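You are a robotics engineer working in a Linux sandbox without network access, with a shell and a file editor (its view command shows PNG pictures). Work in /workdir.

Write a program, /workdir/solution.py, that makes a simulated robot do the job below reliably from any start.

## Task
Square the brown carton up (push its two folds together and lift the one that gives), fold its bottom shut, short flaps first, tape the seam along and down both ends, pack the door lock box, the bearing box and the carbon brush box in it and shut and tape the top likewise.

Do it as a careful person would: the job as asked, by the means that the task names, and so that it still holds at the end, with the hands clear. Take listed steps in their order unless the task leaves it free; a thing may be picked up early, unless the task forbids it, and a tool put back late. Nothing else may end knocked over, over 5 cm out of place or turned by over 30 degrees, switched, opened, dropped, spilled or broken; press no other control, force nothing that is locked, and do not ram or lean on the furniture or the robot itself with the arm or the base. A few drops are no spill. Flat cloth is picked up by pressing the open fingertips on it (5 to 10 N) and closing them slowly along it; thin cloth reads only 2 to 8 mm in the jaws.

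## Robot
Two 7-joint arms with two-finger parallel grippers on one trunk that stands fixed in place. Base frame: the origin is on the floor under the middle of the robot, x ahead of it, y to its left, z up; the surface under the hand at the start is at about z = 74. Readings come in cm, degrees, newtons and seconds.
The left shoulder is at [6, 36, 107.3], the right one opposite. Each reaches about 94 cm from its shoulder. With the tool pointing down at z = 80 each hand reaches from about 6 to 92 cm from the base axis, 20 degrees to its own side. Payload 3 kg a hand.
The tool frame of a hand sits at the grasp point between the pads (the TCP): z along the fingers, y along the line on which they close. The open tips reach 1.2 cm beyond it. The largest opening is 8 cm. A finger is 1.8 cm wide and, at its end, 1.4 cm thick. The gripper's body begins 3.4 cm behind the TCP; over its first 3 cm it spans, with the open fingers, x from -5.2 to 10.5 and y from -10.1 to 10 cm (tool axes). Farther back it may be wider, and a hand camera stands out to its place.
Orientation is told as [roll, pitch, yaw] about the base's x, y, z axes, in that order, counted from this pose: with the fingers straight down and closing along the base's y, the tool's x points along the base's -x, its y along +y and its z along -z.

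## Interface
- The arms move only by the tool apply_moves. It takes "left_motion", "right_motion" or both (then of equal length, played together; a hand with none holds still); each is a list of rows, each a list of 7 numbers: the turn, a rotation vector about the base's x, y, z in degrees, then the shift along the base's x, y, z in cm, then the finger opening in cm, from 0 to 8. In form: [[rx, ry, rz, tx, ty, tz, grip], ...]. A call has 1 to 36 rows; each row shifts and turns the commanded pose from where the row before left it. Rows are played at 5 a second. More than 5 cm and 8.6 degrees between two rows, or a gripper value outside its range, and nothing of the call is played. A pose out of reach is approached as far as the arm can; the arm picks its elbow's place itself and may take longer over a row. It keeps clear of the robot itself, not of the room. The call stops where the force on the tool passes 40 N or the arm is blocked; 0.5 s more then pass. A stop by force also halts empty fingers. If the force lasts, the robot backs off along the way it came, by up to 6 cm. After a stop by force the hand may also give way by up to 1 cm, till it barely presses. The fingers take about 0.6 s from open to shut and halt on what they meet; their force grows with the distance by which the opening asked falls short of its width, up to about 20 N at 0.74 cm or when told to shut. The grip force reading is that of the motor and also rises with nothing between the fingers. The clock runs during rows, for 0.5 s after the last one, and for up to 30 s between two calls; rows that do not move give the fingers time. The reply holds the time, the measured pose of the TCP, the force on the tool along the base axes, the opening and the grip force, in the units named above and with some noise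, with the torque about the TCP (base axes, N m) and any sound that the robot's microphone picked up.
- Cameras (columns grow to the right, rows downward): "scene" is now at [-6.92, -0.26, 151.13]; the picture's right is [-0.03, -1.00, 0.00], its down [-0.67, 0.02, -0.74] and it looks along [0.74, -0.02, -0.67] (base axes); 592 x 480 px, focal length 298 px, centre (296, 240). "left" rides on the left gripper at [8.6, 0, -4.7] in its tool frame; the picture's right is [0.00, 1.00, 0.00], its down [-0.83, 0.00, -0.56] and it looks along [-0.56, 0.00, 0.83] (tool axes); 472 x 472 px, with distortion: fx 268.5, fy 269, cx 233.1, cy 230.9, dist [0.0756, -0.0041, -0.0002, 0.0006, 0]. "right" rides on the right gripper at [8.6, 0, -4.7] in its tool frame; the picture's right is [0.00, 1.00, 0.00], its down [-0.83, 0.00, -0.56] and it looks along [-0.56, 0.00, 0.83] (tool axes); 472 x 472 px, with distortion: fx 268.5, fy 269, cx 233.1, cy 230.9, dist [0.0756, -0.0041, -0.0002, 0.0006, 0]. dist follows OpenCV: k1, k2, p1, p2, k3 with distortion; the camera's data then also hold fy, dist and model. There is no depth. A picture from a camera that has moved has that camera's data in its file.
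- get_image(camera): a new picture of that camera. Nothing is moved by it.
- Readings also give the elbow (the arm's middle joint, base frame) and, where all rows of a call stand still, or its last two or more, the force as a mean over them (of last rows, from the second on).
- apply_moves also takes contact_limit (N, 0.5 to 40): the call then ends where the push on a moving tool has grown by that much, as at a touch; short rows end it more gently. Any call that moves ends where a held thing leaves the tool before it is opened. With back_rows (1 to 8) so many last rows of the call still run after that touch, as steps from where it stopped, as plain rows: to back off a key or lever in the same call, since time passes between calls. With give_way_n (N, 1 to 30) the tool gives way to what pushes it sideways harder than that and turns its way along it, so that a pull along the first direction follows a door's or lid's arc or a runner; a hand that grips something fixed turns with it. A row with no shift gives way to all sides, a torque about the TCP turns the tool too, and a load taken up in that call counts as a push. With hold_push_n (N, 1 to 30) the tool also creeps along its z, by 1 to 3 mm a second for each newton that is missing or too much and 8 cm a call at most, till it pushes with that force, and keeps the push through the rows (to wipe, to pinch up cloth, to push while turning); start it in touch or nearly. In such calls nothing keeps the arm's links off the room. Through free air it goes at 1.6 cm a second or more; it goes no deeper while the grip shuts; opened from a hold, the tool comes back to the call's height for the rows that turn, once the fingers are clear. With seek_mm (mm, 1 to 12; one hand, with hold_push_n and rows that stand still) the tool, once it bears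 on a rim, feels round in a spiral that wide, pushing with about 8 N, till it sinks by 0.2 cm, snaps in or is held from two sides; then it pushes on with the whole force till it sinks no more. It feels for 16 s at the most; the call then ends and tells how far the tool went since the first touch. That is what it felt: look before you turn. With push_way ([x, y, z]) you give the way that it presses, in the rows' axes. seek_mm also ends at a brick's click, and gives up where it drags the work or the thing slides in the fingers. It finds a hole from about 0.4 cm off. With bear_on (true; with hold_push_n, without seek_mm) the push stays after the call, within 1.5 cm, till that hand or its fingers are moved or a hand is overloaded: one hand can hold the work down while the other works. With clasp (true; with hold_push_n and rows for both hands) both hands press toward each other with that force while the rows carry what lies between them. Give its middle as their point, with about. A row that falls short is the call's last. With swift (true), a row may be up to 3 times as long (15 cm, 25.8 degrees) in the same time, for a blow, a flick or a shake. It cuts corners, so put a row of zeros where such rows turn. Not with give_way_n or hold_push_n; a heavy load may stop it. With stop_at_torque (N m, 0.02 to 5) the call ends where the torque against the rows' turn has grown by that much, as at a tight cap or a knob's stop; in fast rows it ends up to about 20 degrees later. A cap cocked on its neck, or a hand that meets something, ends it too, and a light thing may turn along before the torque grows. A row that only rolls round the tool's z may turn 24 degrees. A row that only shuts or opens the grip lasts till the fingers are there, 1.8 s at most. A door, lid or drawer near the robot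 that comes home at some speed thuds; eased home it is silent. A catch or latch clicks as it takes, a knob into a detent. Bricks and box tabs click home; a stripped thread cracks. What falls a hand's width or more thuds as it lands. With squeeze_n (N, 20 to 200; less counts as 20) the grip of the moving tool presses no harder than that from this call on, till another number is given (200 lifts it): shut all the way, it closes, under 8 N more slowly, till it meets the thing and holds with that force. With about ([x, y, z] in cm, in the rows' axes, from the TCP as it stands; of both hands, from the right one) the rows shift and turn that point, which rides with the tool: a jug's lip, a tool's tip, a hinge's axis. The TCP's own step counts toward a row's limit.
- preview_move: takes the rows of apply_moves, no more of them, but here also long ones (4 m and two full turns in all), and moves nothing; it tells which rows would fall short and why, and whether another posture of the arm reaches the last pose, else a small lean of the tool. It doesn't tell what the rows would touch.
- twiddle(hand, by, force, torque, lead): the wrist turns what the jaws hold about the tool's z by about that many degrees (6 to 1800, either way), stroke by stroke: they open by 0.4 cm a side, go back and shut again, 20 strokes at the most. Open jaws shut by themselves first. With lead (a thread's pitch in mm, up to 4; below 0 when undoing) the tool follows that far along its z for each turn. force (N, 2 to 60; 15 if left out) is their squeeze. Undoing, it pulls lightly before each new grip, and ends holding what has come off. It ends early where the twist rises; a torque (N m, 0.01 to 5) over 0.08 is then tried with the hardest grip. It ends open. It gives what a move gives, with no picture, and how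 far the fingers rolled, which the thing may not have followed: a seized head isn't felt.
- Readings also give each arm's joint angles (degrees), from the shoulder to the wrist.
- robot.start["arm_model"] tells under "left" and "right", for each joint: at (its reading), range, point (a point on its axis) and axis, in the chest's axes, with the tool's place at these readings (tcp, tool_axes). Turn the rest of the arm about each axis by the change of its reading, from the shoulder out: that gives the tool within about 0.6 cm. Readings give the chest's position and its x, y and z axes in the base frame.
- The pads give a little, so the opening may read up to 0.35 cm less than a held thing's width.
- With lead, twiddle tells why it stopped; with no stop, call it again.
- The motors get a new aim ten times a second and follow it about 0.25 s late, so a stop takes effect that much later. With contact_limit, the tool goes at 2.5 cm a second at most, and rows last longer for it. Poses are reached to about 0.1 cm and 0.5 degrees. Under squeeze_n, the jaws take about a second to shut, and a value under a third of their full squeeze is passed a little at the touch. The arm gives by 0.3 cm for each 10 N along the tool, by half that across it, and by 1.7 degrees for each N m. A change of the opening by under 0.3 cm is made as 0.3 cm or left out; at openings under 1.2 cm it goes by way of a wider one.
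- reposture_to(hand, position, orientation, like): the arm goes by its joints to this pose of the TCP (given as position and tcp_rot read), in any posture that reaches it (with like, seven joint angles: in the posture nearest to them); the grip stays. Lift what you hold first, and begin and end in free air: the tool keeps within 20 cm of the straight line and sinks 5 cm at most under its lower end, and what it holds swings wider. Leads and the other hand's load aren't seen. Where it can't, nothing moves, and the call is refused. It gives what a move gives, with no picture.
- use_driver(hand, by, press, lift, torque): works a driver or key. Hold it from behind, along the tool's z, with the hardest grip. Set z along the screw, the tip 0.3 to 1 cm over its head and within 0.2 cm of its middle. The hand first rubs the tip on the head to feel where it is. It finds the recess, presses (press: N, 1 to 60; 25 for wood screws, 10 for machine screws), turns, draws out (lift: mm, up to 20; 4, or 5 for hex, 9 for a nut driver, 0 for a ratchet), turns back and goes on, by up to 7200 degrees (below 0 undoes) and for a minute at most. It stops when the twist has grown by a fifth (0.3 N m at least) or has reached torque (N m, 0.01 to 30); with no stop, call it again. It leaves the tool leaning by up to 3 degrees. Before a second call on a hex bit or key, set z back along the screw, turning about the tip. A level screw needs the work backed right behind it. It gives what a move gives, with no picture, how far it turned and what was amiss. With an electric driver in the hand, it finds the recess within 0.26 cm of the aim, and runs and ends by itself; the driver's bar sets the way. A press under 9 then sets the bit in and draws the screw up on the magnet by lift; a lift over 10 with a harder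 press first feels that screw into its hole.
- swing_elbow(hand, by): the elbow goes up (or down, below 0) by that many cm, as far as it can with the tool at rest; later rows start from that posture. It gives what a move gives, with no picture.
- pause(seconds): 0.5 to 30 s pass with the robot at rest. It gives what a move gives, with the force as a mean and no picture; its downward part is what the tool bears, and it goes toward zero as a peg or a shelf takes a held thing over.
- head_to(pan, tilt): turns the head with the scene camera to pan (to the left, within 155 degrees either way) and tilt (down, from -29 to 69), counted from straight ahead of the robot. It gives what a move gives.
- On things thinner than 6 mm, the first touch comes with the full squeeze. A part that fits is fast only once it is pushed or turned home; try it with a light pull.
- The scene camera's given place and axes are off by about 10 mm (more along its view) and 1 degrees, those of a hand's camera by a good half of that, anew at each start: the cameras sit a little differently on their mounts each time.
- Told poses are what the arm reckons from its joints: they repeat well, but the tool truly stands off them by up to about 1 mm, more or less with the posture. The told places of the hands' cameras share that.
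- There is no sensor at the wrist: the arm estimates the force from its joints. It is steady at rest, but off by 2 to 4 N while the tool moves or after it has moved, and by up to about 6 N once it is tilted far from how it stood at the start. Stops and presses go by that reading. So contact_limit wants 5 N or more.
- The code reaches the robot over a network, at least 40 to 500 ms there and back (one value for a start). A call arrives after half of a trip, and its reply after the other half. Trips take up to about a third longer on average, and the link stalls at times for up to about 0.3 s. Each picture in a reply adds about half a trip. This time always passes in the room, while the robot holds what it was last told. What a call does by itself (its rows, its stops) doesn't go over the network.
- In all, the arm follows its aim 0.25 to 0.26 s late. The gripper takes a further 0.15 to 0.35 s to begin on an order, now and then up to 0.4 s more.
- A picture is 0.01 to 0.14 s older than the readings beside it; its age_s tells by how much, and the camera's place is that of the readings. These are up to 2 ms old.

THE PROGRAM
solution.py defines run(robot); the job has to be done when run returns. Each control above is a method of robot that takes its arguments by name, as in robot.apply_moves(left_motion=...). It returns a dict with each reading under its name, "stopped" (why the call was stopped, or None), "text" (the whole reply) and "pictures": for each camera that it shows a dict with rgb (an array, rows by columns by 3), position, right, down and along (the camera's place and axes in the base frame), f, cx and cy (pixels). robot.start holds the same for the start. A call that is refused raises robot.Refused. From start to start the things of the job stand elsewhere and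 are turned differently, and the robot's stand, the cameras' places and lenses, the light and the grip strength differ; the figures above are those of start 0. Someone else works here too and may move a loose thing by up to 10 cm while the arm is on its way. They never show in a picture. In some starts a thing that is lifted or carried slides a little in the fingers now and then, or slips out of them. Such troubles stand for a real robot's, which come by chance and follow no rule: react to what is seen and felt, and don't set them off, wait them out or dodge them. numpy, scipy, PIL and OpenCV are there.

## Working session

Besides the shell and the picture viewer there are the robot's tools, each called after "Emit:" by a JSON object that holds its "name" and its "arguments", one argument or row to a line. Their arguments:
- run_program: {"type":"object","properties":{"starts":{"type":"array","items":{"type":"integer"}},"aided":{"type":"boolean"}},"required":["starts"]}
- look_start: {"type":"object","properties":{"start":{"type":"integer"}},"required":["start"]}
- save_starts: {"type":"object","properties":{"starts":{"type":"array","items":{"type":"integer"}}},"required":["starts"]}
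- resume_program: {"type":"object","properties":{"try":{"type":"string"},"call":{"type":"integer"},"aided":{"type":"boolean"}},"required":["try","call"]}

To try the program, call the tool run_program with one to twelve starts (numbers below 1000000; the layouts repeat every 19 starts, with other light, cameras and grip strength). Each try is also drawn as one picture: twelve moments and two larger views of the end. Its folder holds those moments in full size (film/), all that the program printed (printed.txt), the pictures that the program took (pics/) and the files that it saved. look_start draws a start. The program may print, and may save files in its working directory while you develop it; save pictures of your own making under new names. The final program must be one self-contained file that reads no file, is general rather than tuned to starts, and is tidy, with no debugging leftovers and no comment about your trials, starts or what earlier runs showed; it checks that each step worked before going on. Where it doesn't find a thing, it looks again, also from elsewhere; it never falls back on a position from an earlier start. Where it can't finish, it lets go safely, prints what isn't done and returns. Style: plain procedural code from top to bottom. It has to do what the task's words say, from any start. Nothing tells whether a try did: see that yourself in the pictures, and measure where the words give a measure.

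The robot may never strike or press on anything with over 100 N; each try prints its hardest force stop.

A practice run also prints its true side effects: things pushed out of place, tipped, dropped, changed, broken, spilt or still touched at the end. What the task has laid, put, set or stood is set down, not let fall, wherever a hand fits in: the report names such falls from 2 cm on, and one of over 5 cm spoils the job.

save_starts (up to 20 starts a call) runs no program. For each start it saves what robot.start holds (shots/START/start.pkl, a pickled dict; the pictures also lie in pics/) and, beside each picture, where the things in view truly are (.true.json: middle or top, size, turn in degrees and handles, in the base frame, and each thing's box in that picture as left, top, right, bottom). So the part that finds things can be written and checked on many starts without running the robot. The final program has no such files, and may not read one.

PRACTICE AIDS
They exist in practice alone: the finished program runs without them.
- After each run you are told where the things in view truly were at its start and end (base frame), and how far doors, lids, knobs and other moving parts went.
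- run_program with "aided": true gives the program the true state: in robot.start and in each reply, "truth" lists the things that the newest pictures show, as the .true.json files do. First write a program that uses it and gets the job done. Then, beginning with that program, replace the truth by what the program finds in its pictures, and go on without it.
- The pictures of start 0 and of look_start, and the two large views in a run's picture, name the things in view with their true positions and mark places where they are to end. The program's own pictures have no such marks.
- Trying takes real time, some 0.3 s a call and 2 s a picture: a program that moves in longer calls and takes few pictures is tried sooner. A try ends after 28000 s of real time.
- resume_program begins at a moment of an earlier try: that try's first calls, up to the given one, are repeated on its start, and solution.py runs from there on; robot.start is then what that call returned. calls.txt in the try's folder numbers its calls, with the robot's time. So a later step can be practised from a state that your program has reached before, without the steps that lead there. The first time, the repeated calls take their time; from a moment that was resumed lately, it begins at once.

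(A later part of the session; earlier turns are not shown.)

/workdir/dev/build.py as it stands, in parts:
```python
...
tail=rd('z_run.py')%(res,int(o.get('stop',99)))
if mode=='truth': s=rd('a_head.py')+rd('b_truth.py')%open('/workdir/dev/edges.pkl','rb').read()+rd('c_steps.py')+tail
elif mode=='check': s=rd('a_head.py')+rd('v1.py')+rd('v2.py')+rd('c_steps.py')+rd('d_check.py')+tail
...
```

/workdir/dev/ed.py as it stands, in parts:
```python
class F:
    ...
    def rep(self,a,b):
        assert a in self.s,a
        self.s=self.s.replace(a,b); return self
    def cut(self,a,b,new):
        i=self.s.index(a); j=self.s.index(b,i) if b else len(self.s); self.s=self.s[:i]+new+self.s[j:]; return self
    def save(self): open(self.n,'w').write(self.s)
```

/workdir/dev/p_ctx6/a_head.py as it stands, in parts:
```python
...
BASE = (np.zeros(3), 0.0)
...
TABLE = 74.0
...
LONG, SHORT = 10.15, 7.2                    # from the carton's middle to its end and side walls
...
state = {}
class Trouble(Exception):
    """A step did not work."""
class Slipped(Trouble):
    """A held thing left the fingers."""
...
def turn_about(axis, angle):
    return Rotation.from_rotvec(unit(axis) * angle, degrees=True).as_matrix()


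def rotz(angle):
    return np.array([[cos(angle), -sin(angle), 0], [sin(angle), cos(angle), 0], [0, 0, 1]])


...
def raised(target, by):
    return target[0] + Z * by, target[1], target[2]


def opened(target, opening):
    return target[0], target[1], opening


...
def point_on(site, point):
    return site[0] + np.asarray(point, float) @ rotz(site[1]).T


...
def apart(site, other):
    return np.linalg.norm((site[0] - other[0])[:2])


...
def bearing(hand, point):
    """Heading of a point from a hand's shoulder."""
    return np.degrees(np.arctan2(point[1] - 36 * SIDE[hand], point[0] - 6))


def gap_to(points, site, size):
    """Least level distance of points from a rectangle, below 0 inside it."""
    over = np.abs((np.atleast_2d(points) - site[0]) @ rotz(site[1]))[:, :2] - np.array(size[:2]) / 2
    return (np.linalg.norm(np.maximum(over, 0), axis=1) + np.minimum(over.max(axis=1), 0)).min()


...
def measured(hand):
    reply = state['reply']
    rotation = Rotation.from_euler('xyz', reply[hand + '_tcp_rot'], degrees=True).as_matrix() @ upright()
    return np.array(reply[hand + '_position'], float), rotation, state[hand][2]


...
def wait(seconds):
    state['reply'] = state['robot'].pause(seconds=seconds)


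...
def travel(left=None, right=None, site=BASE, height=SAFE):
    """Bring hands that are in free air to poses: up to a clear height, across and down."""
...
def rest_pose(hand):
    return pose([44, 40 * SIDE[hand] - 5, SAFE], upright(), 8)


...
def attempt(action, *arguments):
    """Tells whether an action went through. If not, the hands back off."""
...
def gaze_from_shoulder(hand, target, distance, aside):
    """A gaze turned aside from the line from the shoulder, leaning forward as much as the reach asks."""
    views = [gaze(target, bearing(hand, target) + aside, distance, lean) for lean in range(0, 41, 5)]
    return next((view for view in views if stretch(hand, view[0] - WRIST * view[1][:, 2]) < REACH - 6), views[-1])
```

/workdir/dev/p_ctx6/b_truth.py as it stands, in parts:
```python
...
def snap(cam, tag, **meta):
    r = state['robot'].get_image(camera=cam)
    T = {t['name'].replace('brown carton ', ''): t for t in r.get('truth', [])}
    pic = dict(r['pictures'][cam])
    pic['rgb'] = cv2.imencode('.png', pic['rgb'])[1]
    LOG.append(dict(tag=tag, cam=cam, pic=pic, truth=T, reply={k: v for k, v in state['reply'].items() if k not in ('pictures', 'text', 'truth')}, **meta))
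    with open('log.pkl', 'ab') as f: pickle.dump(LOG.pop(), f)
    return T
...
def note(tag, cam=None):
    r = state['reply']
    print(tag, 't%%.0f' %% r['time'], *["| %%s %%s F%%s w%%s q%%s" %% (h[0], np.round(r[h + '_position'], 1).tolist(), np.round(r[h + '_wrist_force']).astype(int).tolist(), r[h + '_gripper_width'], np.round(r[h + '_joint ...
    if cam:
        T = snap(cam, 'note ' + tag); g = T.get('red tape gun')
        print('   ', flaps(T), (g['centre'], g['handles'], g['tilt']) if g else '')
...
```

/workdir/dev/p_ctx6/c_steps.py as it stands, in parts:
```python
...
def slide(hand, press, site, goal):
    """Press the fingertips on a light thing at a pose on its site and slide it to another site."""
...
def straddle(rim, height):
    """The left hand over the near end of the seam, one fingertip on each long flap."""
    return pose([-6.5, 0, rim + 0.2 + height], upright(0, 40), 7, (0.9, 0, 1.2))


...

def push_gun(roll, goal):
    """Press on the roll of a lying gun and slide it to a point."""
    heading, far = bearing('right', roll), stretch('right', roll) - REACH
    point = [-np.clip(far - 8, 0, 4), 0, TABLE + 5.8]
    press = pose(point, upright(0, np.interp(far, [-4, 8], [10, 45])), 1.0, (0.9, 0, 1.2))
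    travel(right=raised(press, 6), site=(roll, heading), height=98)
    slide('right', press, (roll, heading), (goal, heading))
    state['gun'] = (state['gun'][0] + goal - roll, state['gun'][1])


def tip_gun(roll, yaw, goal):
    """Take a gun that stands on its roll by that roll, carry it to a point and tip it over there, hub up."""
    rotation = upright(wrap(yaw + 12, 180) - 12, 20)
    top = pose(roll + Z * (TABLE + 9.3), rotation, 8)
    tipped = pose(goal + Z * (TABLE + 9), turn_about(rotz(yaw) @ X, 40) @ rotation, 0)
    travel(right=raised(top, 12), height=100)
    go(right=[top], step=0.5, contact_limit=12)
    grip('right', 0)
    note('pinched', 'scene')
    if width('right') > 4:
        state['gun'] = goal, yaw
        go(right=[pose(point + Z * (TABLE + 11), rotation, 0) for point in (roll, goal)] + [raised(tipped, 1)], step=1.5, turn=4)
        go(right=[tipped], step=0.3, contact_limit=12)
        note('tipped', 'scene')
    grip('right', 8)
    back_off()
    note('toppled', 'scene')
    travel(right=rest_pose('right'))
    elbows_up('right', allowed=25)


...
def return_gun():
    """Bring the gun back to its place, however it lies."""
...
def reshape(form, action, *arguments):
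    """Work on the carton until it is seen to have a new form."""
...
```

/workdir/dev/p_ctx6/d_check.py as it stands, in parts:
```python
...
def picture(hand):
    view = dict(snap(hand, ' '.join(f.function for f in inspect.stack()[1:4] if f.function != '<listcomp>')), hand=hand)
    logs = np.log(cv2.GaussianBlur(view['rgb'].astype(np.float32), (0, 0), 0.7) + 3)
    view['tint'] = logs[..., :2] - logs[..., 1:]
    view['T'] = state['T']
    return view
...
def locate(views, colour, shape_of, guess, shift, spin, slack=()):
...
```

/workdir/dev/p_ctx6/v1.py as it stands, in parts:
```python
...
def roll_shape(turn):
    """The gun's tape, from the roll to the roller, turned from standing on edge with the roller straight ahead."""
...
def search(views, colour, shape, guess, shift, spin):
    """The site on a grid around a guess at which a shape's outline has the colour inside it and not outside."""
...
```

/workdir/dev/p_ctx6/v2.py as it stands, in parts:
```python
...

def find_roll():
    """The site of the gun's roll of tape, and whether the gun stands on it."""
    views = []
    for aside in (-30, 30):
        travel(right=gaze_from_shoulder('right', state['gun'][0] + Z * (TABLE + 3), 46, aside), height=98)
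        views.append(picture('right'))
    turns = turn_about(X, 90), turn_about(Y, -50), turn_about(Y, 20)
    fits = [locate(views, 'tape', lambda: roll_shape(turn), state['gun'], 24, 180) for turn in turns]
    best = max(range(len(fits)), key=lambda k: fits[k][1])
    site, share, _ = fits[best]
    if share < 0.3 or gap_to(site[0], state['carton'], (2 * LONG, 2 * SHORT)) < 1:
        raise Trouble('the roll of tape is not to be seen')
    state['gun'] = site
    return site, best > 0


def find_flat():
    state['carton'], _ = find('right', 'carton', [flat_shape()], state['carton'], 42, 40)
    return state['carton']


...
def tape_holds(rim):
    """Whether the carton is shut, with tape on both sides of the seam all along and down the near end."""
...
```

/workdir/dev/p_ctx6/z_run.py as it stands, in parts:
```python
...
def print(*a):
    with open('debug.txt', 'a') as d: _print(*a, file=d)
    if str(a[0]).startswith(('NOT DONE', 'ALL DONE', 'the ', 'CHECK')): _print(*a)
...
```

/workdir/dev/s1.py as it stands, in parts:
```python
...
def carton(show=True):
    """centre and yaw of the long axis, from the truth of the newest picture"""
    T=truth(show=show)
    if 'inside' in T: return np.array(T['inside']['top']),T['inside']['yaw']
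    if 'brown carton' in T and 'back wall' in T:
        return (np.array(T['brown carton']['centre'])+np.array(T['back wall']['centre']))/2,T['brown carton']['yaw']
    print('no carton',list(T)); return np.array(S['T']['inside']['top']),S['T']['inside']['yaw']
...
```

View /workdir/runs/079_start150/film.png

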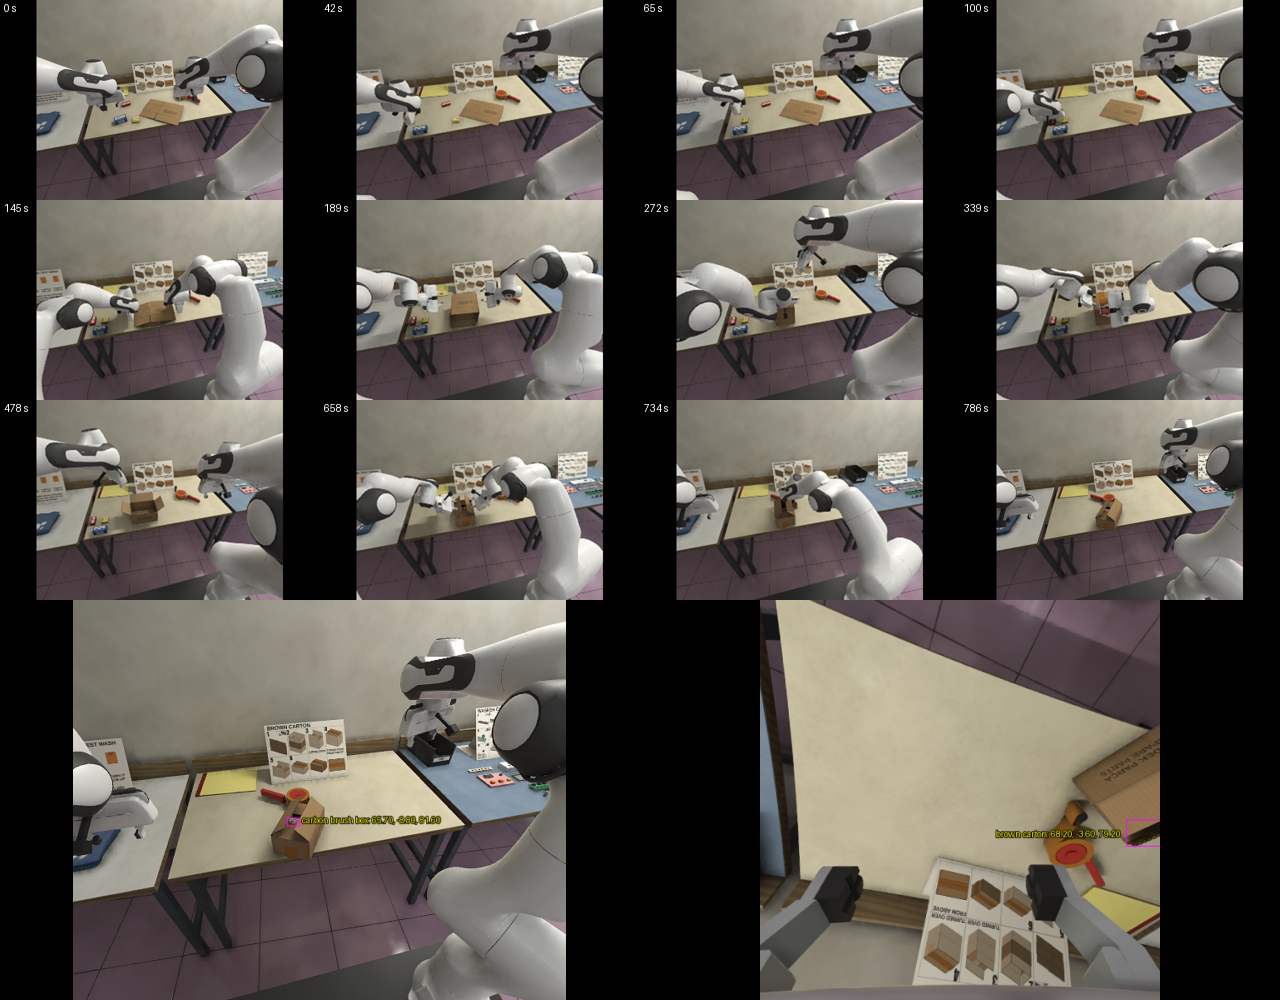

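View /workdir/runs/079_start158/film.png

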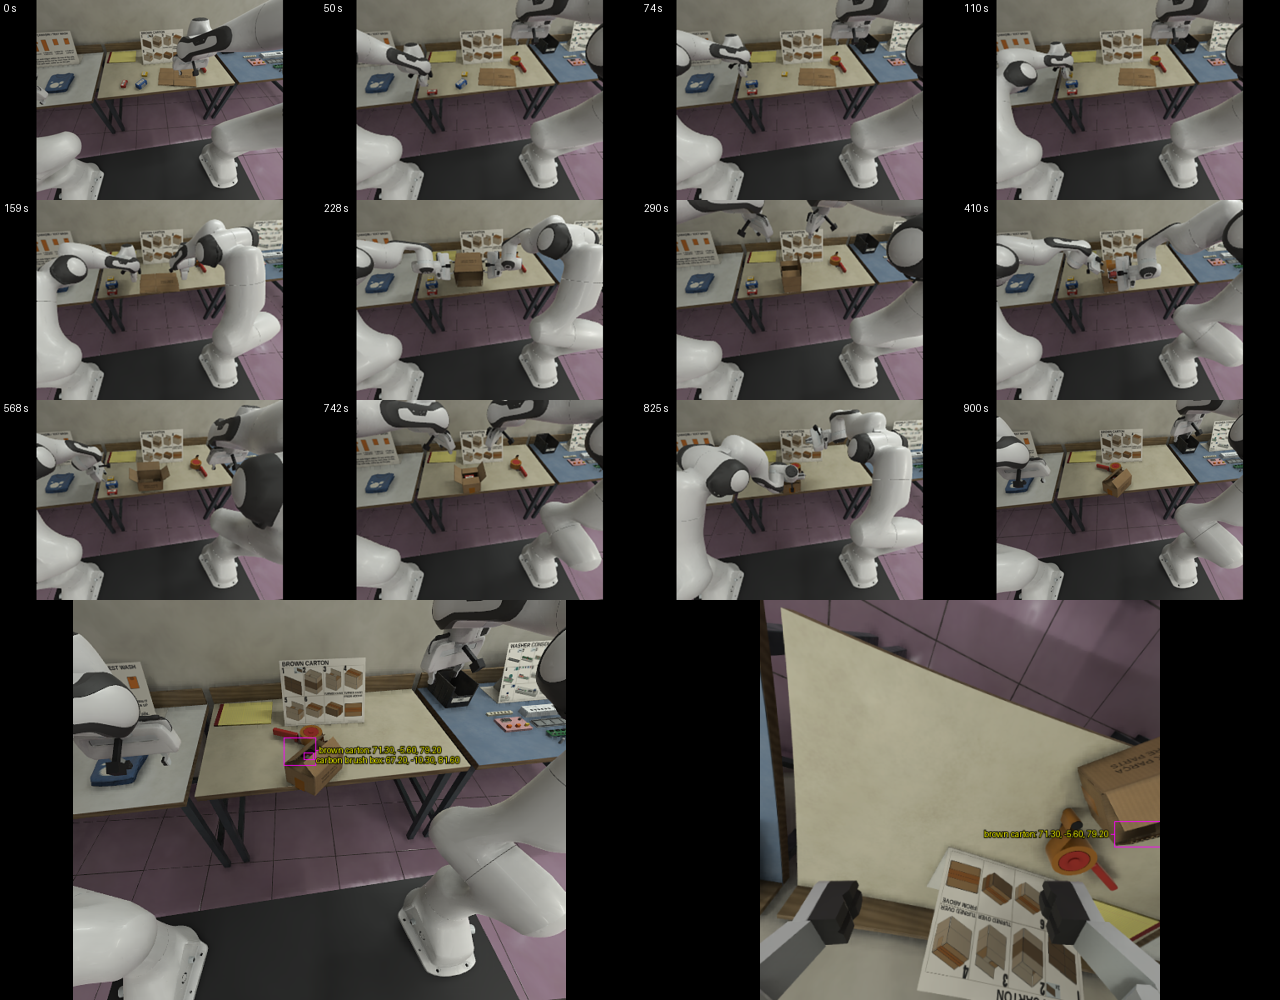

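```bash
cd /workdir; python - <<'E'
import glob,re
for d in sorted(glob.glob('runs/0[4-7]*_start*/debug.txt')):
    t=open(d).read().splitlines(); stage=''
    for i,l in enumerate(t):
        if l.startswith('#'): stage=l[:22]
        if ('right hand): the held thing left' in l or 'tape gun sl' in l):
            j=max(k for k in range(i) if 'pause' in t[k]) if any('pause' in x for x in t[:i]) else i
            tt=lambda s:float(re.search(r' t([\d.]+)',s).group(1)) if re.search(r' t([\d.]+)',s) else -1
            print(d[5:17],stage,'%.1f'%(tt(l)-tt(t[j])),re.sub(r'\| l \[[^|]*','',l)[:150])
E
echo; for s in 147 149 145; do grep -v "^      c\|^  see\|^  seat\|^[a-z0-9 ]* t[0-9]* |" runs/079_start$s/debug.txt | cut -c1-120; done
```

```text
040_start24/ # 5 tape the bottom ca -264.2 the tape gun slid in the fingers
040_start60/ # 5 tape the bottom ca 14.1       c117 apply t297.9 | r [75.5, -27.0, 113.8] F[-1, 2, -1] w0.0  stopped in row 6 (right hand): the held thing left the tool; the commanded pose is
040_start60/ # 5 tape the bottom ca -284.8 stopped in row 6 (right hand): the held thing left the tool; the commanded pose is now the measured one
049_start102 # 0 recover call 0 t 2 13.8       c45 apply t383.7 | r [72.7, -56.5, 106.9] F[0, -1, 1] w0.0  stopped in row 7 (right hand): the held thing left the tool; the commanded pose is n
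058_start106 # 5 tape the bottom ca -267.2 the tape gun slid in the fingers
058_start112 # 10 tape the top call 11.2       c324 apply t714.5 | r [81.6, -14.8, 106.5] F[0, 2, -3] w0.0 thud stopped in row 7 (right hand): the held thing left the tool; the commanded pose
073_start126 # 5 tape the bottom ca -270.7 the tape gun slid in the fingers
074_start140 # 5 tape the bottom ca 10.4       c146 apply t326.3 | r [64.7, -30.2, 114.6] F[0, 1, -1] w0.0 thud stopped in row 16 (right hand): the held thing left the tool; the commanded pos
074_start140 # 10 tape the top call 12.3       c408 apply t939.3 | r [76.6, -15.2, 106.6] F[0, 1, -1] w0.0  stopped in row 7 (right hand): the held thing left the tool; the commanded pose is 
074_start140 # 10 tape the top call 8.4       c435 apply t1010.9 | r [66.3, -54.7, 107.1] F[0, 0, 0] w1.0  stopped in row 30 (right hand): the held thing left the tool; the commanded pose is
079_start147 # 10 tape the top call 10.5       c325 apply t780.9 | r [65.1, -34.3, 107.6] F[-1, 3, -2] w0.0 thud stopped in row 16 (right hand): the held thing left the tool; the commanded po
079_start149 # 5 tape the bottom ca 65.6       c157 apply t342.9 | r [73.4, -61.8, 81.6] F[-1, -1, -1] w0.0  stopped in row 20 (right hand): the held thing left the tool; the commanded pose i
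079_start150 # 10 tape the top call 10.9       c332 apply t717.4 | r [78.1, -20.1, 106.9] F[-1, 1, 0] w0.0  stopped in row 5 (right hand): the held thing left the tool; the commanded pose is 
079_start158 # 10 tape the top call 11.8       c343 apply t825.1 | r [80.1, -20.5, 107.0] F[1, 5, 4] w0.0  stopped in row 5 (right hand): the held thing left the tool; the commanded pose is n

# 0 look over the table call 0 t 0.0
spot (array([64.25, -9.5 ,  0.  ]), 0.0) 51.75 34.5 {'door lock box': ((array([80.21599246,  3.86297967,  0.        ]), 
        0.5079561 ]), 'right': array([ 0.43948732, -0.36542003, -0.01677789, -0.68177769, -0.24231825,
        0.1687084 ])}
# 1 make room call 12 t 14.4
# 2 square the carton up call 60 t 112.3
# 3 stand it bottom up call 88 t 194.6
# 4 fold the bottom shut call 99 t 223.9
# 5 tape the bottom call 121 t 282.0
touch 1.1834670290027134
tape [61. 61. 61. 58. 61. 58. 58. 52. 56. 57. 59. 60. 60.]
# 6 turn the carton over call 177 t 417.0
# 7 bend the top flaps out call 199 t 476.5
# 8 pack the boxes call 221 t 533.2
# 9 fold the top shut call 270 t 629.1
   elbow right [-108.0, 27.5, 127.0, 127.7, -17.0, 60.3, -27.4] [27.5, -16.0, -14.3, 128.1, 4.9, 58.5, -43.9] [6.0, -38.
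# 10 tape the top call 307 t 744.0
a held thing slipped from the fingers
tape [ 2.  4.  3. 43. 22. 17.  5.  5. 18. 19.  2.  3.  5.]
touch 1.1734670290027225
tape [60. 61. 60. 60. 59. 55. 57. 56. 56. 56. 50. 48. 46.]
# 11 put the gun back call 418 t 1005.6
ALL DONE 1033.9
# 0 look over the table call 0 t 0.0
spot (array([64.  , -9.75,  0.  ]), 0.0) 51.5 34.25 {'door lock box': ((array([62.84968133, -0.82951598,  0.        ]), 
        0.0945376 ]), 'right': array([-0.01185337, -0.48742303, -0.2697506 ,  0.0172854 ,  0.08135542,
       -0.13825447])}
# 1 make room call 12 t 12.5
# 2 square the carton up call 56 t 95.7
# 3 stand it bottom up call 84 t 172.5
# 4 fold the bottom shut call 95 t 200.2
# 5 tape the bottom call 117 t 254.6
touch 1.2034670290027236
a held thing slipped from the fingers
   gun None
   gun None
   gun None
   gun None
   elbow right [-39.1, 30.9, 26.9, 84.2, -14.8, 63.7, 8.2] [-17.9, 28.4, -0.2, 84.4, 0.8, 62.6, -0.4] [27.19, -42.92, 13
tape [68. 67. 68. 67. 64. 62. 61. 63. 63. 62. 74. 70. 67.]
# 6 turn the carton over call 213 t 475.8
# 7 bend the top flaps out call 235 t 530.0
# 8 pack the boxes call 257 t 583.2
the door lock box slipped from the fingers
# 9 fold the top shut call 324 t 700.0
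   elbow right [-113.5, 25.1, 131.3, 128.2, -13.1, 59.7, -30.3] [22.1, -16.0, -9.5, 128.4, 6.8, 58.9, -45.6] [5.7, -37.6
# 10 tape the top call 361 t 805.6
touch 1.0734670290027282
   elbow left [-74.2, 10.6, 110.0, 115.5, -7.2, 56.8, -16.3] [27.6, -3.3, 4.6, 115.6, 5.6, 56.6, -25.0] [11.28, 32.48, 1
tape [68. 67. 68. 66. 63. 61. 61. 63. 62. 62. 67. 63. 60.]
# 11 put the gun back call 408 t 913.0
ALL DONE 921.6
# 0 look over the table call 0 t 0.0
spot (array([64.25     , -3.3778886,  0.       ]), 0.0) 51.75 49.25 {'door lock box': ((array([78.77329541, 14.06732429,
        0.41176227]), 'right': array([ 0.22984283,  0.13565527, -0.02866742, -0.61415811,  0.33802543,
       -0.27566403])}
# 1 make room call 12 t 14.1
# 2 square the carton up call 39 t 75.8
# 3 stand it bottom up call 67 t 155.7
# 4 fold the bottom shut call 78 t 185.9
# 5 tape the bottom call 100 t 244.1
touch 0.9134670290027174
tape [62. 63. 61. 66. 62. 58. 59. 59. 56. 59. 60. 56. 61.]
# 6 turn the carton over call 147 t 356.5
# 7 bend the top flaps out call 169 t 415.0
# 8 pack the boxes call 191 t 472.4
the bearing box slipped from the fingers
# 9 fold the top shut call 254 t 593.1
   elbow right [-101.8, 22.2, 126.7, 125.1, -14.0, 58.7, -23.5] [30.9, -12.9, -10.9, 125.5, 5.0, 57.3, -37.6] [7.51, -36
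# 10 tape the top call 291 t 708.4
touch 0.2634670290027259
   elbow left [-74.2, 30.1, 110.2, 119.8, -27.7, 61.7, -7.7] [43.5, -8.5, -16.8, 121.0, 3.7, 56.6, -30.3] [9.91, 35.6, 1
tape [66. 65. 62. 63. 63. 61. 61. 59. 58. 63. 63. 65. 61.]
# 11 put the gun back call 338 t 820.2
ALL DONE 828.8
```

```bash
cd /workdir/dev; cat p/v1.py
```

```text
# ---------------------------------------------------------------- pictures

def picture(hand):
    """A new picture. Its tint, the logs of red over green and of green over blue, is blind to shadows."""
    view = dict(state['robot'].get_image(camera=hand)['pictures'][hand], hand=hand)
    logs = np.log(cv2.GaussianBlur(view['rgb'].astype(np.float32), (0, 0), 0.7) + 3)
    view['tint'] = logs[..., :2] - logs[..., 1:]
    return view


def camera(view):
    """The camera's place and axes, corrected for the way it sits on its mount."""
    told = np.column_stack([view['right'], view['down'], view['along']])
    mount = state['mount'][view['hand']]
    return view['position'] + told @ mount[:3], told @ Rotation.from_rotvec(mount[3:], degrees=True).as_matrix()


def project(view, points):
    place, rotation = camera(view)
    local = (points - place) @ rotation
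    x, y = np.moveaxis(np.clip(local[..., :2] / np.maximum(local[..., 2:], 0.1), -2, 2), -1, 0)
    k1, k2, p1, p2, k3 = view['dist']
    r2 = x * x + y * y
    gain = 1 + r2 * (k1 + r2 * (k2 + r2 * k3)) + 2 * (p1 * y + p2 * x)
    return np.stack([(x * gain + p2 * r2) * view['f'] + view['cx'], (y * gain + p1 * r2) * view['fy'] + view['cy']], -1)


def sample(image, pixels):
    """An image's values at pixels; NaN outside it and where the fingers are."""
    rows, columns = pixels[..., 1], pixels[..., 0]
    values = map_coordinates(image, [rows, columns], order=1, cval=np.nan)
    return np.where(rows < FINGER_ROW, values, np.nan)


def tint_at(view, points):
    return np.stack([sample(view['tint'][..., layer], project(view, points)) for layer in (0, 1)], -1)


def table_tint(views):
    """The tint of the bare table, which is paler than the carton that covers part of it."""
    points = np.array([[x, y, TABLE] for x in range(66, 89, 2) for y in range(-64, 23, 2)], float)
    tints = np.concatenate([tint_at(view, points) for view in views])
    tints = tints[np.isfinite(tints[:, 0])]
    tint = np.percentile(tints, 25, axis=0)
    for _ in range(3):
        tint = np.median(tints[np.linalg.norm(tints - tint, axis=1) < 0.08], axis=0)
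    return tint


def likeness(view, colour):
    """How far each pixel's tint has gone from the table's toward a colour, from 0 to 1."""
    (a, b), spread = COLOURS[colour]
    tint = view['tint'] - state['table tint'][view['hand']]
    along, across = tint @ [a, b] / (a * a + b * b), np.abs(tint @ [-b, a]) / (a * a + b * b)
    like = np.clip(along, 0, 1) * np.clip(3 - 2 * across / (spread * np.maximum(along, 1)), 0, 1)
    like = like.astype(np.float32)
    if colour == 'carton':
        return like
    # The other things are convex and bear white labels, which are filled in.
    blobs = cv2.morphologyEx((like > 0.5).astype(np.uint8), cv2.MORPH_CLOSE, np.ones((5, 5), np.uint8))
    filled = np.zeros(like.shape, np.float32)
    for contour in cv2.findContours(blobs, cv2.RETR_EXTERNAL, cv2.CHAIN_APPROX_SIMPLE)[0]:
        cv2.fillConvexPoly(filled, cv2.convexHull(contour), 1)
    return filled


# ---------------------------------------------------------------- shapes, as arrays of four-cornered faces

def block(low, high):
    corners = np.array([[x, y, z] for x in (low[0], high[0]) for y in (low[1], high[1]) for z in (low[2], high[2])], float)
    return corners[[[0, 1, 3, 2], [4, 5, 7, 6], [0, 1, 5, 4], [2, 3, 7, 6], [0, 2, 6, 4], [1, 3, 7, 5]]]


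def box_shape(size):
    return block([-size[0] / 2, -size[1] / 2, TABLE], [size[0] / 2, size[1] / 2, TABLE + size[2]])


def gun_shape(hub_up=True):
    """Its red parts: the handle and the hub of the roll. Upside down, its side plate hides much of both."""
    angles = np.linspace(0, 360, 19) if hub_up else np.linspace(25, 155, 9)
    rim = HUB + 3.6 * np.column_stack([cos(angles), sin(angles), 0 * angles])
    hub = [[HUB if hub_up else (rim[0] + rim[-1]) / 2, *rim[i:i + 3]] for i in range(0, len(rim) - 1, 2)]
    if hub_up:
        return np.concatenate([block([-11.5, -1.05, TABLE + 0.9], [1.1, 1.05, TABLE + 4.1]), hub])
    return np.concatenate([block([-11.5, -1.05, TABLE + 2], [-2.5, 1.05, TABLE + 3.2]), hub]) * [1, -1, 1]


def roll_shape(turn):
    """The gun's tape, from the roll to the roller, turned from standing on edge with the roller straight ahead."""
    rim = [[5.4 * cos(angle), 0, 5.4 * sin(angle)] for angle in np.linspace(70, 290, 7)] + [[13, 0, -1.2], [13, 0, 1.2]]
    left, right = (np.array(rim + rim[:2]) + Y * y for y in (2.4, -2.4))
    faces = np.array([[left[i], left[i + 1], right[i + 1], right[i]] for i in range(9)]
                     + [[side[8], *side[i:i + 3]] for side in (left, right) for i in (0, 2, 4, 6)]) @ turn.T
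    return faces + Z * (TABLE + 0.1 - faces[..., 2].min())


def flat_shape():
    return block([-12.1, -23.8, TABLE], [12.1, 9.8, TABLE + 0.8])


def carton_shape(rim, leans, turn, skew):
    """The squared carton, turned from having its length along x. Its upper flaps lean inward, short ones first."""
    faces = [[[a * LONG, b * SHORT, TABLE] for a, b in ((1, 1), (1, -1), (-1, -1), (-1, 1))]]
    walls = [(side, LONG, SHORT, rim - BOARD) for side in (X, -X)] + [(side, SHORT, LONG, rim) for side in (Y, -Y)]
    for (side, half, breadth, hinge), lean in zip(walls, leans):
        foot, knee, along = side * half + Z * TABLE, side * half + Z * hinge, np.cross(Z, side)
        tip, wide, narrow = knee + turn_about(along, -lean) @ Z * FLAP, along * breadth, along * (breadth - BOARD)
        faces.append([foot - wide, foot + wide, knee + wide, knee - wide])
        faces.append([knee - narrow, knee + narrow, tip + narrow, tip - narrow])
    faces = (np.array(faces) - Z * (rim - WALL / 2)) @ turn.T
    leaning = int(turn[2, 2] < 0.5)
    faces[..., leaning] += faces[..., leaning + 1] * sin(skew)
    return faces + Z * (TABLE - faces[..., 2].min())


def edge_points(faces, count=10):
    shares = (np.arange(count)[:, None] + 0.5) / count
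    return faces[:, :, None] + shares * (np.roll(faces, -1, axis=1) - faces)[:, :, None]


def cover(view, faces, zoom=1):
    """The pixels that faces hide."""
    mask = np.zeros(np.array(view['tint'].shape[:2]) * zoom, np.uint8)
    for face in project(view, np.concatenate([faces[:, :, None], edge_points(faces)], axis=2)):
        cv2.fillPoly(mask, [np.round(face.reshape(-1, 2) * zoom * 8).astype(np.int32)], 1, shift=3)
    return mask


def outline(view, faces):
    """Which edge points lie on the outline in a picture, its outward normals there and their shares of its length."""
    pixels = project(view, edge_points(faces))
    steps = np.gradient(pixels, axis=2).reshape(-1, 2)
    pixels, lengths = pixels.reshape(-1, 2), np.linalg.norm(steps, axis=1) + 1e-6
    normals = steps[:, ::-1] * [1, -1] / lengths[:, None]
    mask = cover(view, faces, 3)
    ahead, behind = (map_coordinates(mask, (3 * (pixels + way * normals)).T[::-1], order=0, mode='nearest')
                     for way in (1.2, -1.2))
    chosen = np.flatnonzero(ahead != behind)
    return chosen, (normals * (1.0 - 2 * ahead[:, None]))[chosen], lengths[chosen]


def search(views, colour, shape, guess, shift, spin):
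    """The site on a grid around a guess at which a shape's outline has the colour inside it and not outside."""
    offsets = np.arange(-shift, shift + 0.1)
    shifts = np.array([[x, y, 0] for x in offsets for y in offsets])
    reaches = [0.7 * view['f'] / np.linalg.norm(guess[0] + Z * TABLE - view['position']) for view in views]
    likes = [cv2.GaussianBlur(likeness(view, colour), (0, 0), reach / 3) for view, reach in zip(views, reaches)]
    step = np.degrees(1 / np.abs(shape[..., :2]).max())
    best = 0, guess
    for yaw in guess[1] + step * np.arange(-round(spin / step), round(spin / step) + 1):
        faces, scores = point_on((guess[0], yaw), shape), np.zeros(len(shifts))
        for view, like, reach in zip(views, likes, reaches):
            chosen, normals, lengths = outline(view, faces)
            if len(chosen):
                picks = np.searchsorted(np.cumsum(lengths), np.linspace(0.01, 0.99, 60) * lengths.sum())
                pixels = project(view, edge_points(faces).reshape(-1, 3)[chosen[picks]] + shifts[:, None])
                outward = reach * normals[picks]
                scores += np.nansum(sample(like, pixels - outward) - sample(like, pixels + outward), axis=1)
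        if scores.max() > best[0]:
            best = scores.max(), (guess[0] + shifts[scores.argmax()], yaw)
    return best[1]


def fit_outlines(views, colours, faces_at, start, slack):
    """Adjust numbers, each by about its slack, until the things that they place match their outlines in the pictures.

    Gives the numbers and the share of the outlines that is borne out.
    """
    likes = [(thing, view, likeness(view, colour)) for thing, colour in enumerate(colours) for view in views]
    fit = start = np.array(start, float)
    for reach in (9, 7, 5, 4, 3):
        things, marks, borne, whole = faces_at(fit), [], 0, 1e-6
        for thing, view, like in likes:
            chosen, normals, lengths = outline(view, things[thing])
            pixels = project(view, edge_points(things[thing]).reshape(-1, 3)[chosen])
            profiles = sample(like, pixels[:, None] + np.arange(-reach, reach + 1)[:, None] * normals[:, None])
            drops = profiles[:, 0] - profiles[:, -1]
            good = np.isfinite(profiles).all(axis=1) & (drops > 0.4)
            offsets = (profiles[good] - profiles[good, -1:]).sum(axis=1) / drops[good] - reach - 0.5
            marks.append((thing, view, chosen[good], normals[good], pixels[good] + offsets[:, None] * normals[good],
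                          np.sqrt(lengths[good] / 10) * drops[good]))
            borne += lengths[good][np.abs(offsets) < 2].sum()
            whole += np.where(np.isfinite(drops), lengths, 0.5 * lengths).sum()

        def misses(trial):
            points = [edge_points(faces).reshape(-1, 3) for faces in faces_at(trial)]
            return np.concatenate([weights * ((project(view, points[thing][chosen]) - pixels) * normals).sum(axis=1)
                                   for thing, view, chosen, normals, pixels, weights in marks] + [(trial - start) / slack])

        fit = least_squares(misses, fit, loss='soft_l1', f_scale=reach / 6, x_scale='jac', max_nfev=10).x
    return fit, borne / whole


def locate(views, colour, shape_of, guess, shift, spin, slack=()):
    """Find a thing within a shift and a spin of a guess. Its shape may give in further ways, each by about its slack.

    Gives its site and the share of its outline that is borne out.
    """
    site = search(views, colour, shape_of(*np.zeros(len(slack))), guess, shift, spin)
    fit, share = fit_outlines(views, [colour], lambda fit: [point_on(site_at(*fit[:3]), shape_of(*fit[3:]))],
                              [*site[0][:2], site[1], *np.zeros(len(slack))], [3, 3, 20, *slack])
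    return site_at(*fit[:3]), share, fit[3:]


def calibrate(views, things):
    """Correct the cameras' mounts, so that all pictures agree on where things of known shape lie."""
    def faces_at(fit):
        state['mount'] = dict(zip(SIDE, fit[:12].reshape(2, 6)))
        return [point_on(site_at(*place), shape) for place, (_, shape, _) in zip(fit[12:].reshape(-1, 3), things)]

    places = [[*site[0][:2], site[1]] for _, _, site in things]
    fit, _ = fit_outlines(views, [thing[0] for thing in things], faces_at, np.r_[np.zeros(12), np.ravel(places)],
                          [0.4] * 12 + [3, 3, 20] * len(things))
    faces_at(fit)


def table_edges(views):
    """The table's front and left edges."""
    xs, ys = np.arange(44, 90, 0.25), np.arange(-50, 64, 0.25)
    points = np.stack(np.broadcast_arrays(xs[:, None], ys, TABLE), -1)
    strays = np.array([np.linalg.norm(tint_at(view, points) - state['table tint'][view['hand']], axis=2) for view in views])
    hits, looks = (strays < 0.08).sum(axis=0), np.isfinite(strays).sum(axis=0) + 1e-6
    front = np.argmax(hits[:, ys < 20].sum(axis=1) > 0.35 * looks[:, ys < 20].sum(axis=1))
    off_table = (ys > 15) & (hits[front:].sum(axis=0) < 0.25 * looks[front:].sum(axis=0))
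    return xs[front], min([ys[-1], *ys[off_table]])
```

```bash
cd /workdir/dev; python - <<'E'
from ed import F
f=F('c_steps.py')
f.rep('''def push_gun(roll, goal):
    """Press on the roll of a lying gun and slide it to a point."""
''','''def make_way(point):
    """Press on the carton's flaps and slide it to the left, until the right hand has room to reach a point."""
    site, rim = state['carton'], state['form'][0]
    way = point - np.outer(np.arange(0, 21, 4), rotz(bearing('right', point)) @ X)
    goals = [site] + [(site[0] + Y * y, site[1]) for y in np.arange(state['spot'][0][1] + 20 - site[0][1], 3, -3)[::-1]]
    goal = next((goal for goal in goals if gap_to(way, goal, (2 * LONG, 2 * SHORT)) > 13), goals[-1])
    if goal is not site:
        travel(left=straddle(rim, 9), site=site)
        slide('left', straddle(rim, 0), site, goal)
        state['carton'] = goal
        travel(left=rest_pose('left'))


def push_gun(roll, goal):
    """Press on the roll of a lying gun and slide it to a point."""
    make_way(roll)
''')
f.rep('''    travel(right=raised(top, 12), height=100)
''','''    make_way(roll)
    travel(right=raised(top, 12), height=100)
''')
f.save()
f=F('v2.py')
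f.cut("def find_roll():","def find_flat():",'''def find_roll():
    """The site of the gun's roll of tape, and whether the gun stands on it. It is looked for all round the carton."""
    turns = turn_about(X, 90), turn_about(Y, -50), turn_about(Y, 20)
    for place in [state['gun'][0], *point_on(state['spot'], [[20, -16, 0], [12, -44, 0], [16, 10, 0]])]:
        views = []
        for aside in (-30, 30):
            travel(right=gaze_from_shoulder('right', place + Z * (TABLE + 3), 46, aside), height=98)
            views.append(picture('right'))
        fits = [locate(views, 'tape', lambda: roll_shape(turn), (place, 0.0), 24, 180) for turn in turns]
        best = max(range(len(fits)), key=lambda k: fits[k][1])
        site, share, _ = fits[best]
        if share > 0.3 and gap_to(site[0], state['carton'], (2 * LONG, 2 * SHORT)) > 1:
            state['gun'] = site
            return site, best > 0
    raise Trouble('the roll of tape is not to be seen')


''')
f.save()
E
cat > p/x8.py <<'E'

import random as _rnd
_R = _rnd.SystemRandom(); _go = go; _D = {'at': None, 'n': 0}
DROPS = 4
def go(left=None, right=None, site=BASE, **kw):
    if _D['at'] and right and inspect.stack()[1].function == 'tape_seam':
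        _D['n'] += 1
        if _D['n'] == _D['at']:
            _D['at'] = None
            robot = state['robot']; plain = robot.apply_moves; f = _R.uniform(0.65, 1) if _D['n'] == 1 else _R.uniform(0, 0.75)
            def dropping(right_motion, **o):
                k = int(f * len(right_motion)); rows = [r[:6] + [0.0 if i < k - 2 else 2.9] for i, r in enumerate(right_motion[:k + 3])]
                return plain(right_motion=rows + [[0] * 6 + [2.9]] * 3, **o)
            robot.apply_moves = dropping
            try: _go(left, right, site, **kw)
            except Trouble: pass
            del robot.apply_moves
            state['right'] = opened(measured('right'), 2.9)
            wait(1.5); snap('scene', 'dropped'); g = state['T'].get('red tape gun')
            print('CHECK drop', _D['n'], round(f, 2), np.round(state['right'][0] - site[0]), g and (np.round(g['centre'] - site[0], 1).tolist(), g['yaw'], g['tilt']))
            raise Slipped('the gun was dropped')
    return _go(left, right, site, **kw)
def probe(rim):
    for _ in range(DROPS):
        if apart(state['carton'], state['spot']) > 2 or abs(state['carton'][1]) > 6:
            reshape(state['form'], centre, rim)
        _D.update(n=0, at=_R.choice([1, 2, 2, 2]))
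        t = state['reply']['time']
        if not attempt(use_gun, rim):
            travel(left=rest_pose('left')); note('dropped', 'scene')
            return_gun()
        tape_holds(rim)
        print('CHECK back', round(state['reply']['time'] - t), np.round(state['carton'][0] - state['spot'][0], 1), round(state['carton'][1]))
STEPS = tuple((n, probe if f is tape_shut else f, a) for n, f, a in STEPS)
E
python build.py check x=x8.py from=079_start158:10 stop=11
```

```text
resume runs/079_start158 call 324
```

Emit:
{"name": "resume_program", "arguments": {
  "try": "079_start158",
  "call": 324,
  "aided": true
}}

```text
start 158: the program ran to its end; ended at 1646 s after 365 calls; force stops 0; side effects: none; picture: runs/080_start158/film.png
truly, at the start (base frame, cm): door lock box middle [70.8, 2.7, 76.0], turned -47.0 degrees; brown carton inside top [74.2, -22.9, 81.3], turned -103.0 degrees; bearing box middle [84.4, -1.2, 75.0], turned -13.0 degrees; carbon brush box middle [73.6, 17.4, 75.3], turned -16.0 degrees; brown carton back bottom flap middle [66.9, -35.6, 75.1], turned to 0.0 degrees (shut 90.0, open 0.0); brown carton right bottom flap middle [66.6, -38.6, 74.4], turned to -0.0 degrees (shut 90.0, open 0.0); brown carton front bottom flap middle [70.1, -22.0, 74.2], turned to 0.0 degrees (shut 90.0, open 0.0); brown carton left bottom flap middle [71.1, -19.1, 74.8], turned to 0.0 degrees (shut 90.0, open 0.0); brown carton back wall middle [75.3, -37.5, 75.1], turned to 178.0 degrees (shut 90.0, open 0.0); brown carton left wall middle [79.2, -21.0, 74.8], turned to 2.0 degrees (shut 90.0, open 0.0)
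truly, at the end (base frame, cm): brown carton middle [68.0, 9.5, 79.2], turned -1.0 degrees; carbon brush box middle [68.3, 3.2, 81.6], turned 92.0 degrees; brown carton front top flap middle [67.9, 6.8, 86.6], turned to 50.4 degrees (shut 90.0, open 0.0); brown carton back top flap middle [68.4, -2.1, 86.6], turned to 49.9 degrees (shut 90.0, open 0.0); brown carton left top flap middle [61.6, 2.6, 84.0], turned to 88.6 degrees (shut 90.0, open 0.0); brown carton right top flap middle [74.8, 2.1, 84.0], turned to 88.6 degrees (shut 90.0, open 0.0); brown carton back wall middle [68.4, -4.9, 79.2], turned to 92.6 degrees (shut 90.0, open 0.0); brown carton left wall middle [58.0, 2.4, 79.2], turned to 87.4 degrees (shut 90.0, open 0.0); brown carton right wall middle [78.4, 2.2, 79.2], turned to 87.4 degrees (shut 90.0, open 0.0)
truly, parts that move: brown carton back bottom flap turns from 90 (shut) to 0 (open) degrees: 0 at the start, 0 to 90.4 on the way, 90 at the end; brown carton right bottom flap turns from 90 (shut) to 0 (open) degrees: -0 at the start, -0 to 167.4 on the way, 89.7 at the end; brown carton front bottom flap turns from 90 (shut) to 0 (open) degrees: 0 at the start, -0.3 to 90.3 on the way, 90 at the end; brown carton left bottom flap turns from 90 (shut) to 0 (open) degrees: 0 at the start, 0 to 167 on the way, 89.7 at the end; brown carton back wall turns from 90 (shut) to 0 (open) degrees: 178 at the start, 45 to 178 on the way, 92.6 at the end; brown carton left wall turns from 90 (shut) to 0 (open) degrees: 2 at the start, 2 to 135 on the way, 87.4 at the end; brown carton left top flap turns from 90 (shut) to 0 (open) degrees: 0 at the start, -99.5 to 165.7 on the way, 88.6 at the end; brown carton back top flap turns from 90 (shut) to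 0 (open) degrees: 0 at the start, -99 to 90.3 on the way, 49.9 at the end
CHECK drop 1 0.75 [ -0. -26. 106.] ([3.4, -24.5, 97.8], 23.0, 95)
the gun was dropped
CHECK back 239 [-1.7  8.3  0. ] -1
CHECK drop 2 0.74 [ 14.   1. 106.] ([24.9, 4.8, 76.9], -123.0, 0)
the gun was dropped
CHECK back 193 [-1.4 20.1  0. ] -1
CHECK drop 1 0.99 [ -0. -24. 108.] ([4.0, -23.0, 94.1], 28.0, 96)
the gun was dropped
CHECK back 186 [-1.4  0.2  0. ] 0
CHECK drop 2 0.04 [  6. -17. 107.] ([5.5, -11.2, 76.9], -170.0, 0)
the gun was dropped
CHECK back 186 [-3.2  8.3  0. ] -1
```

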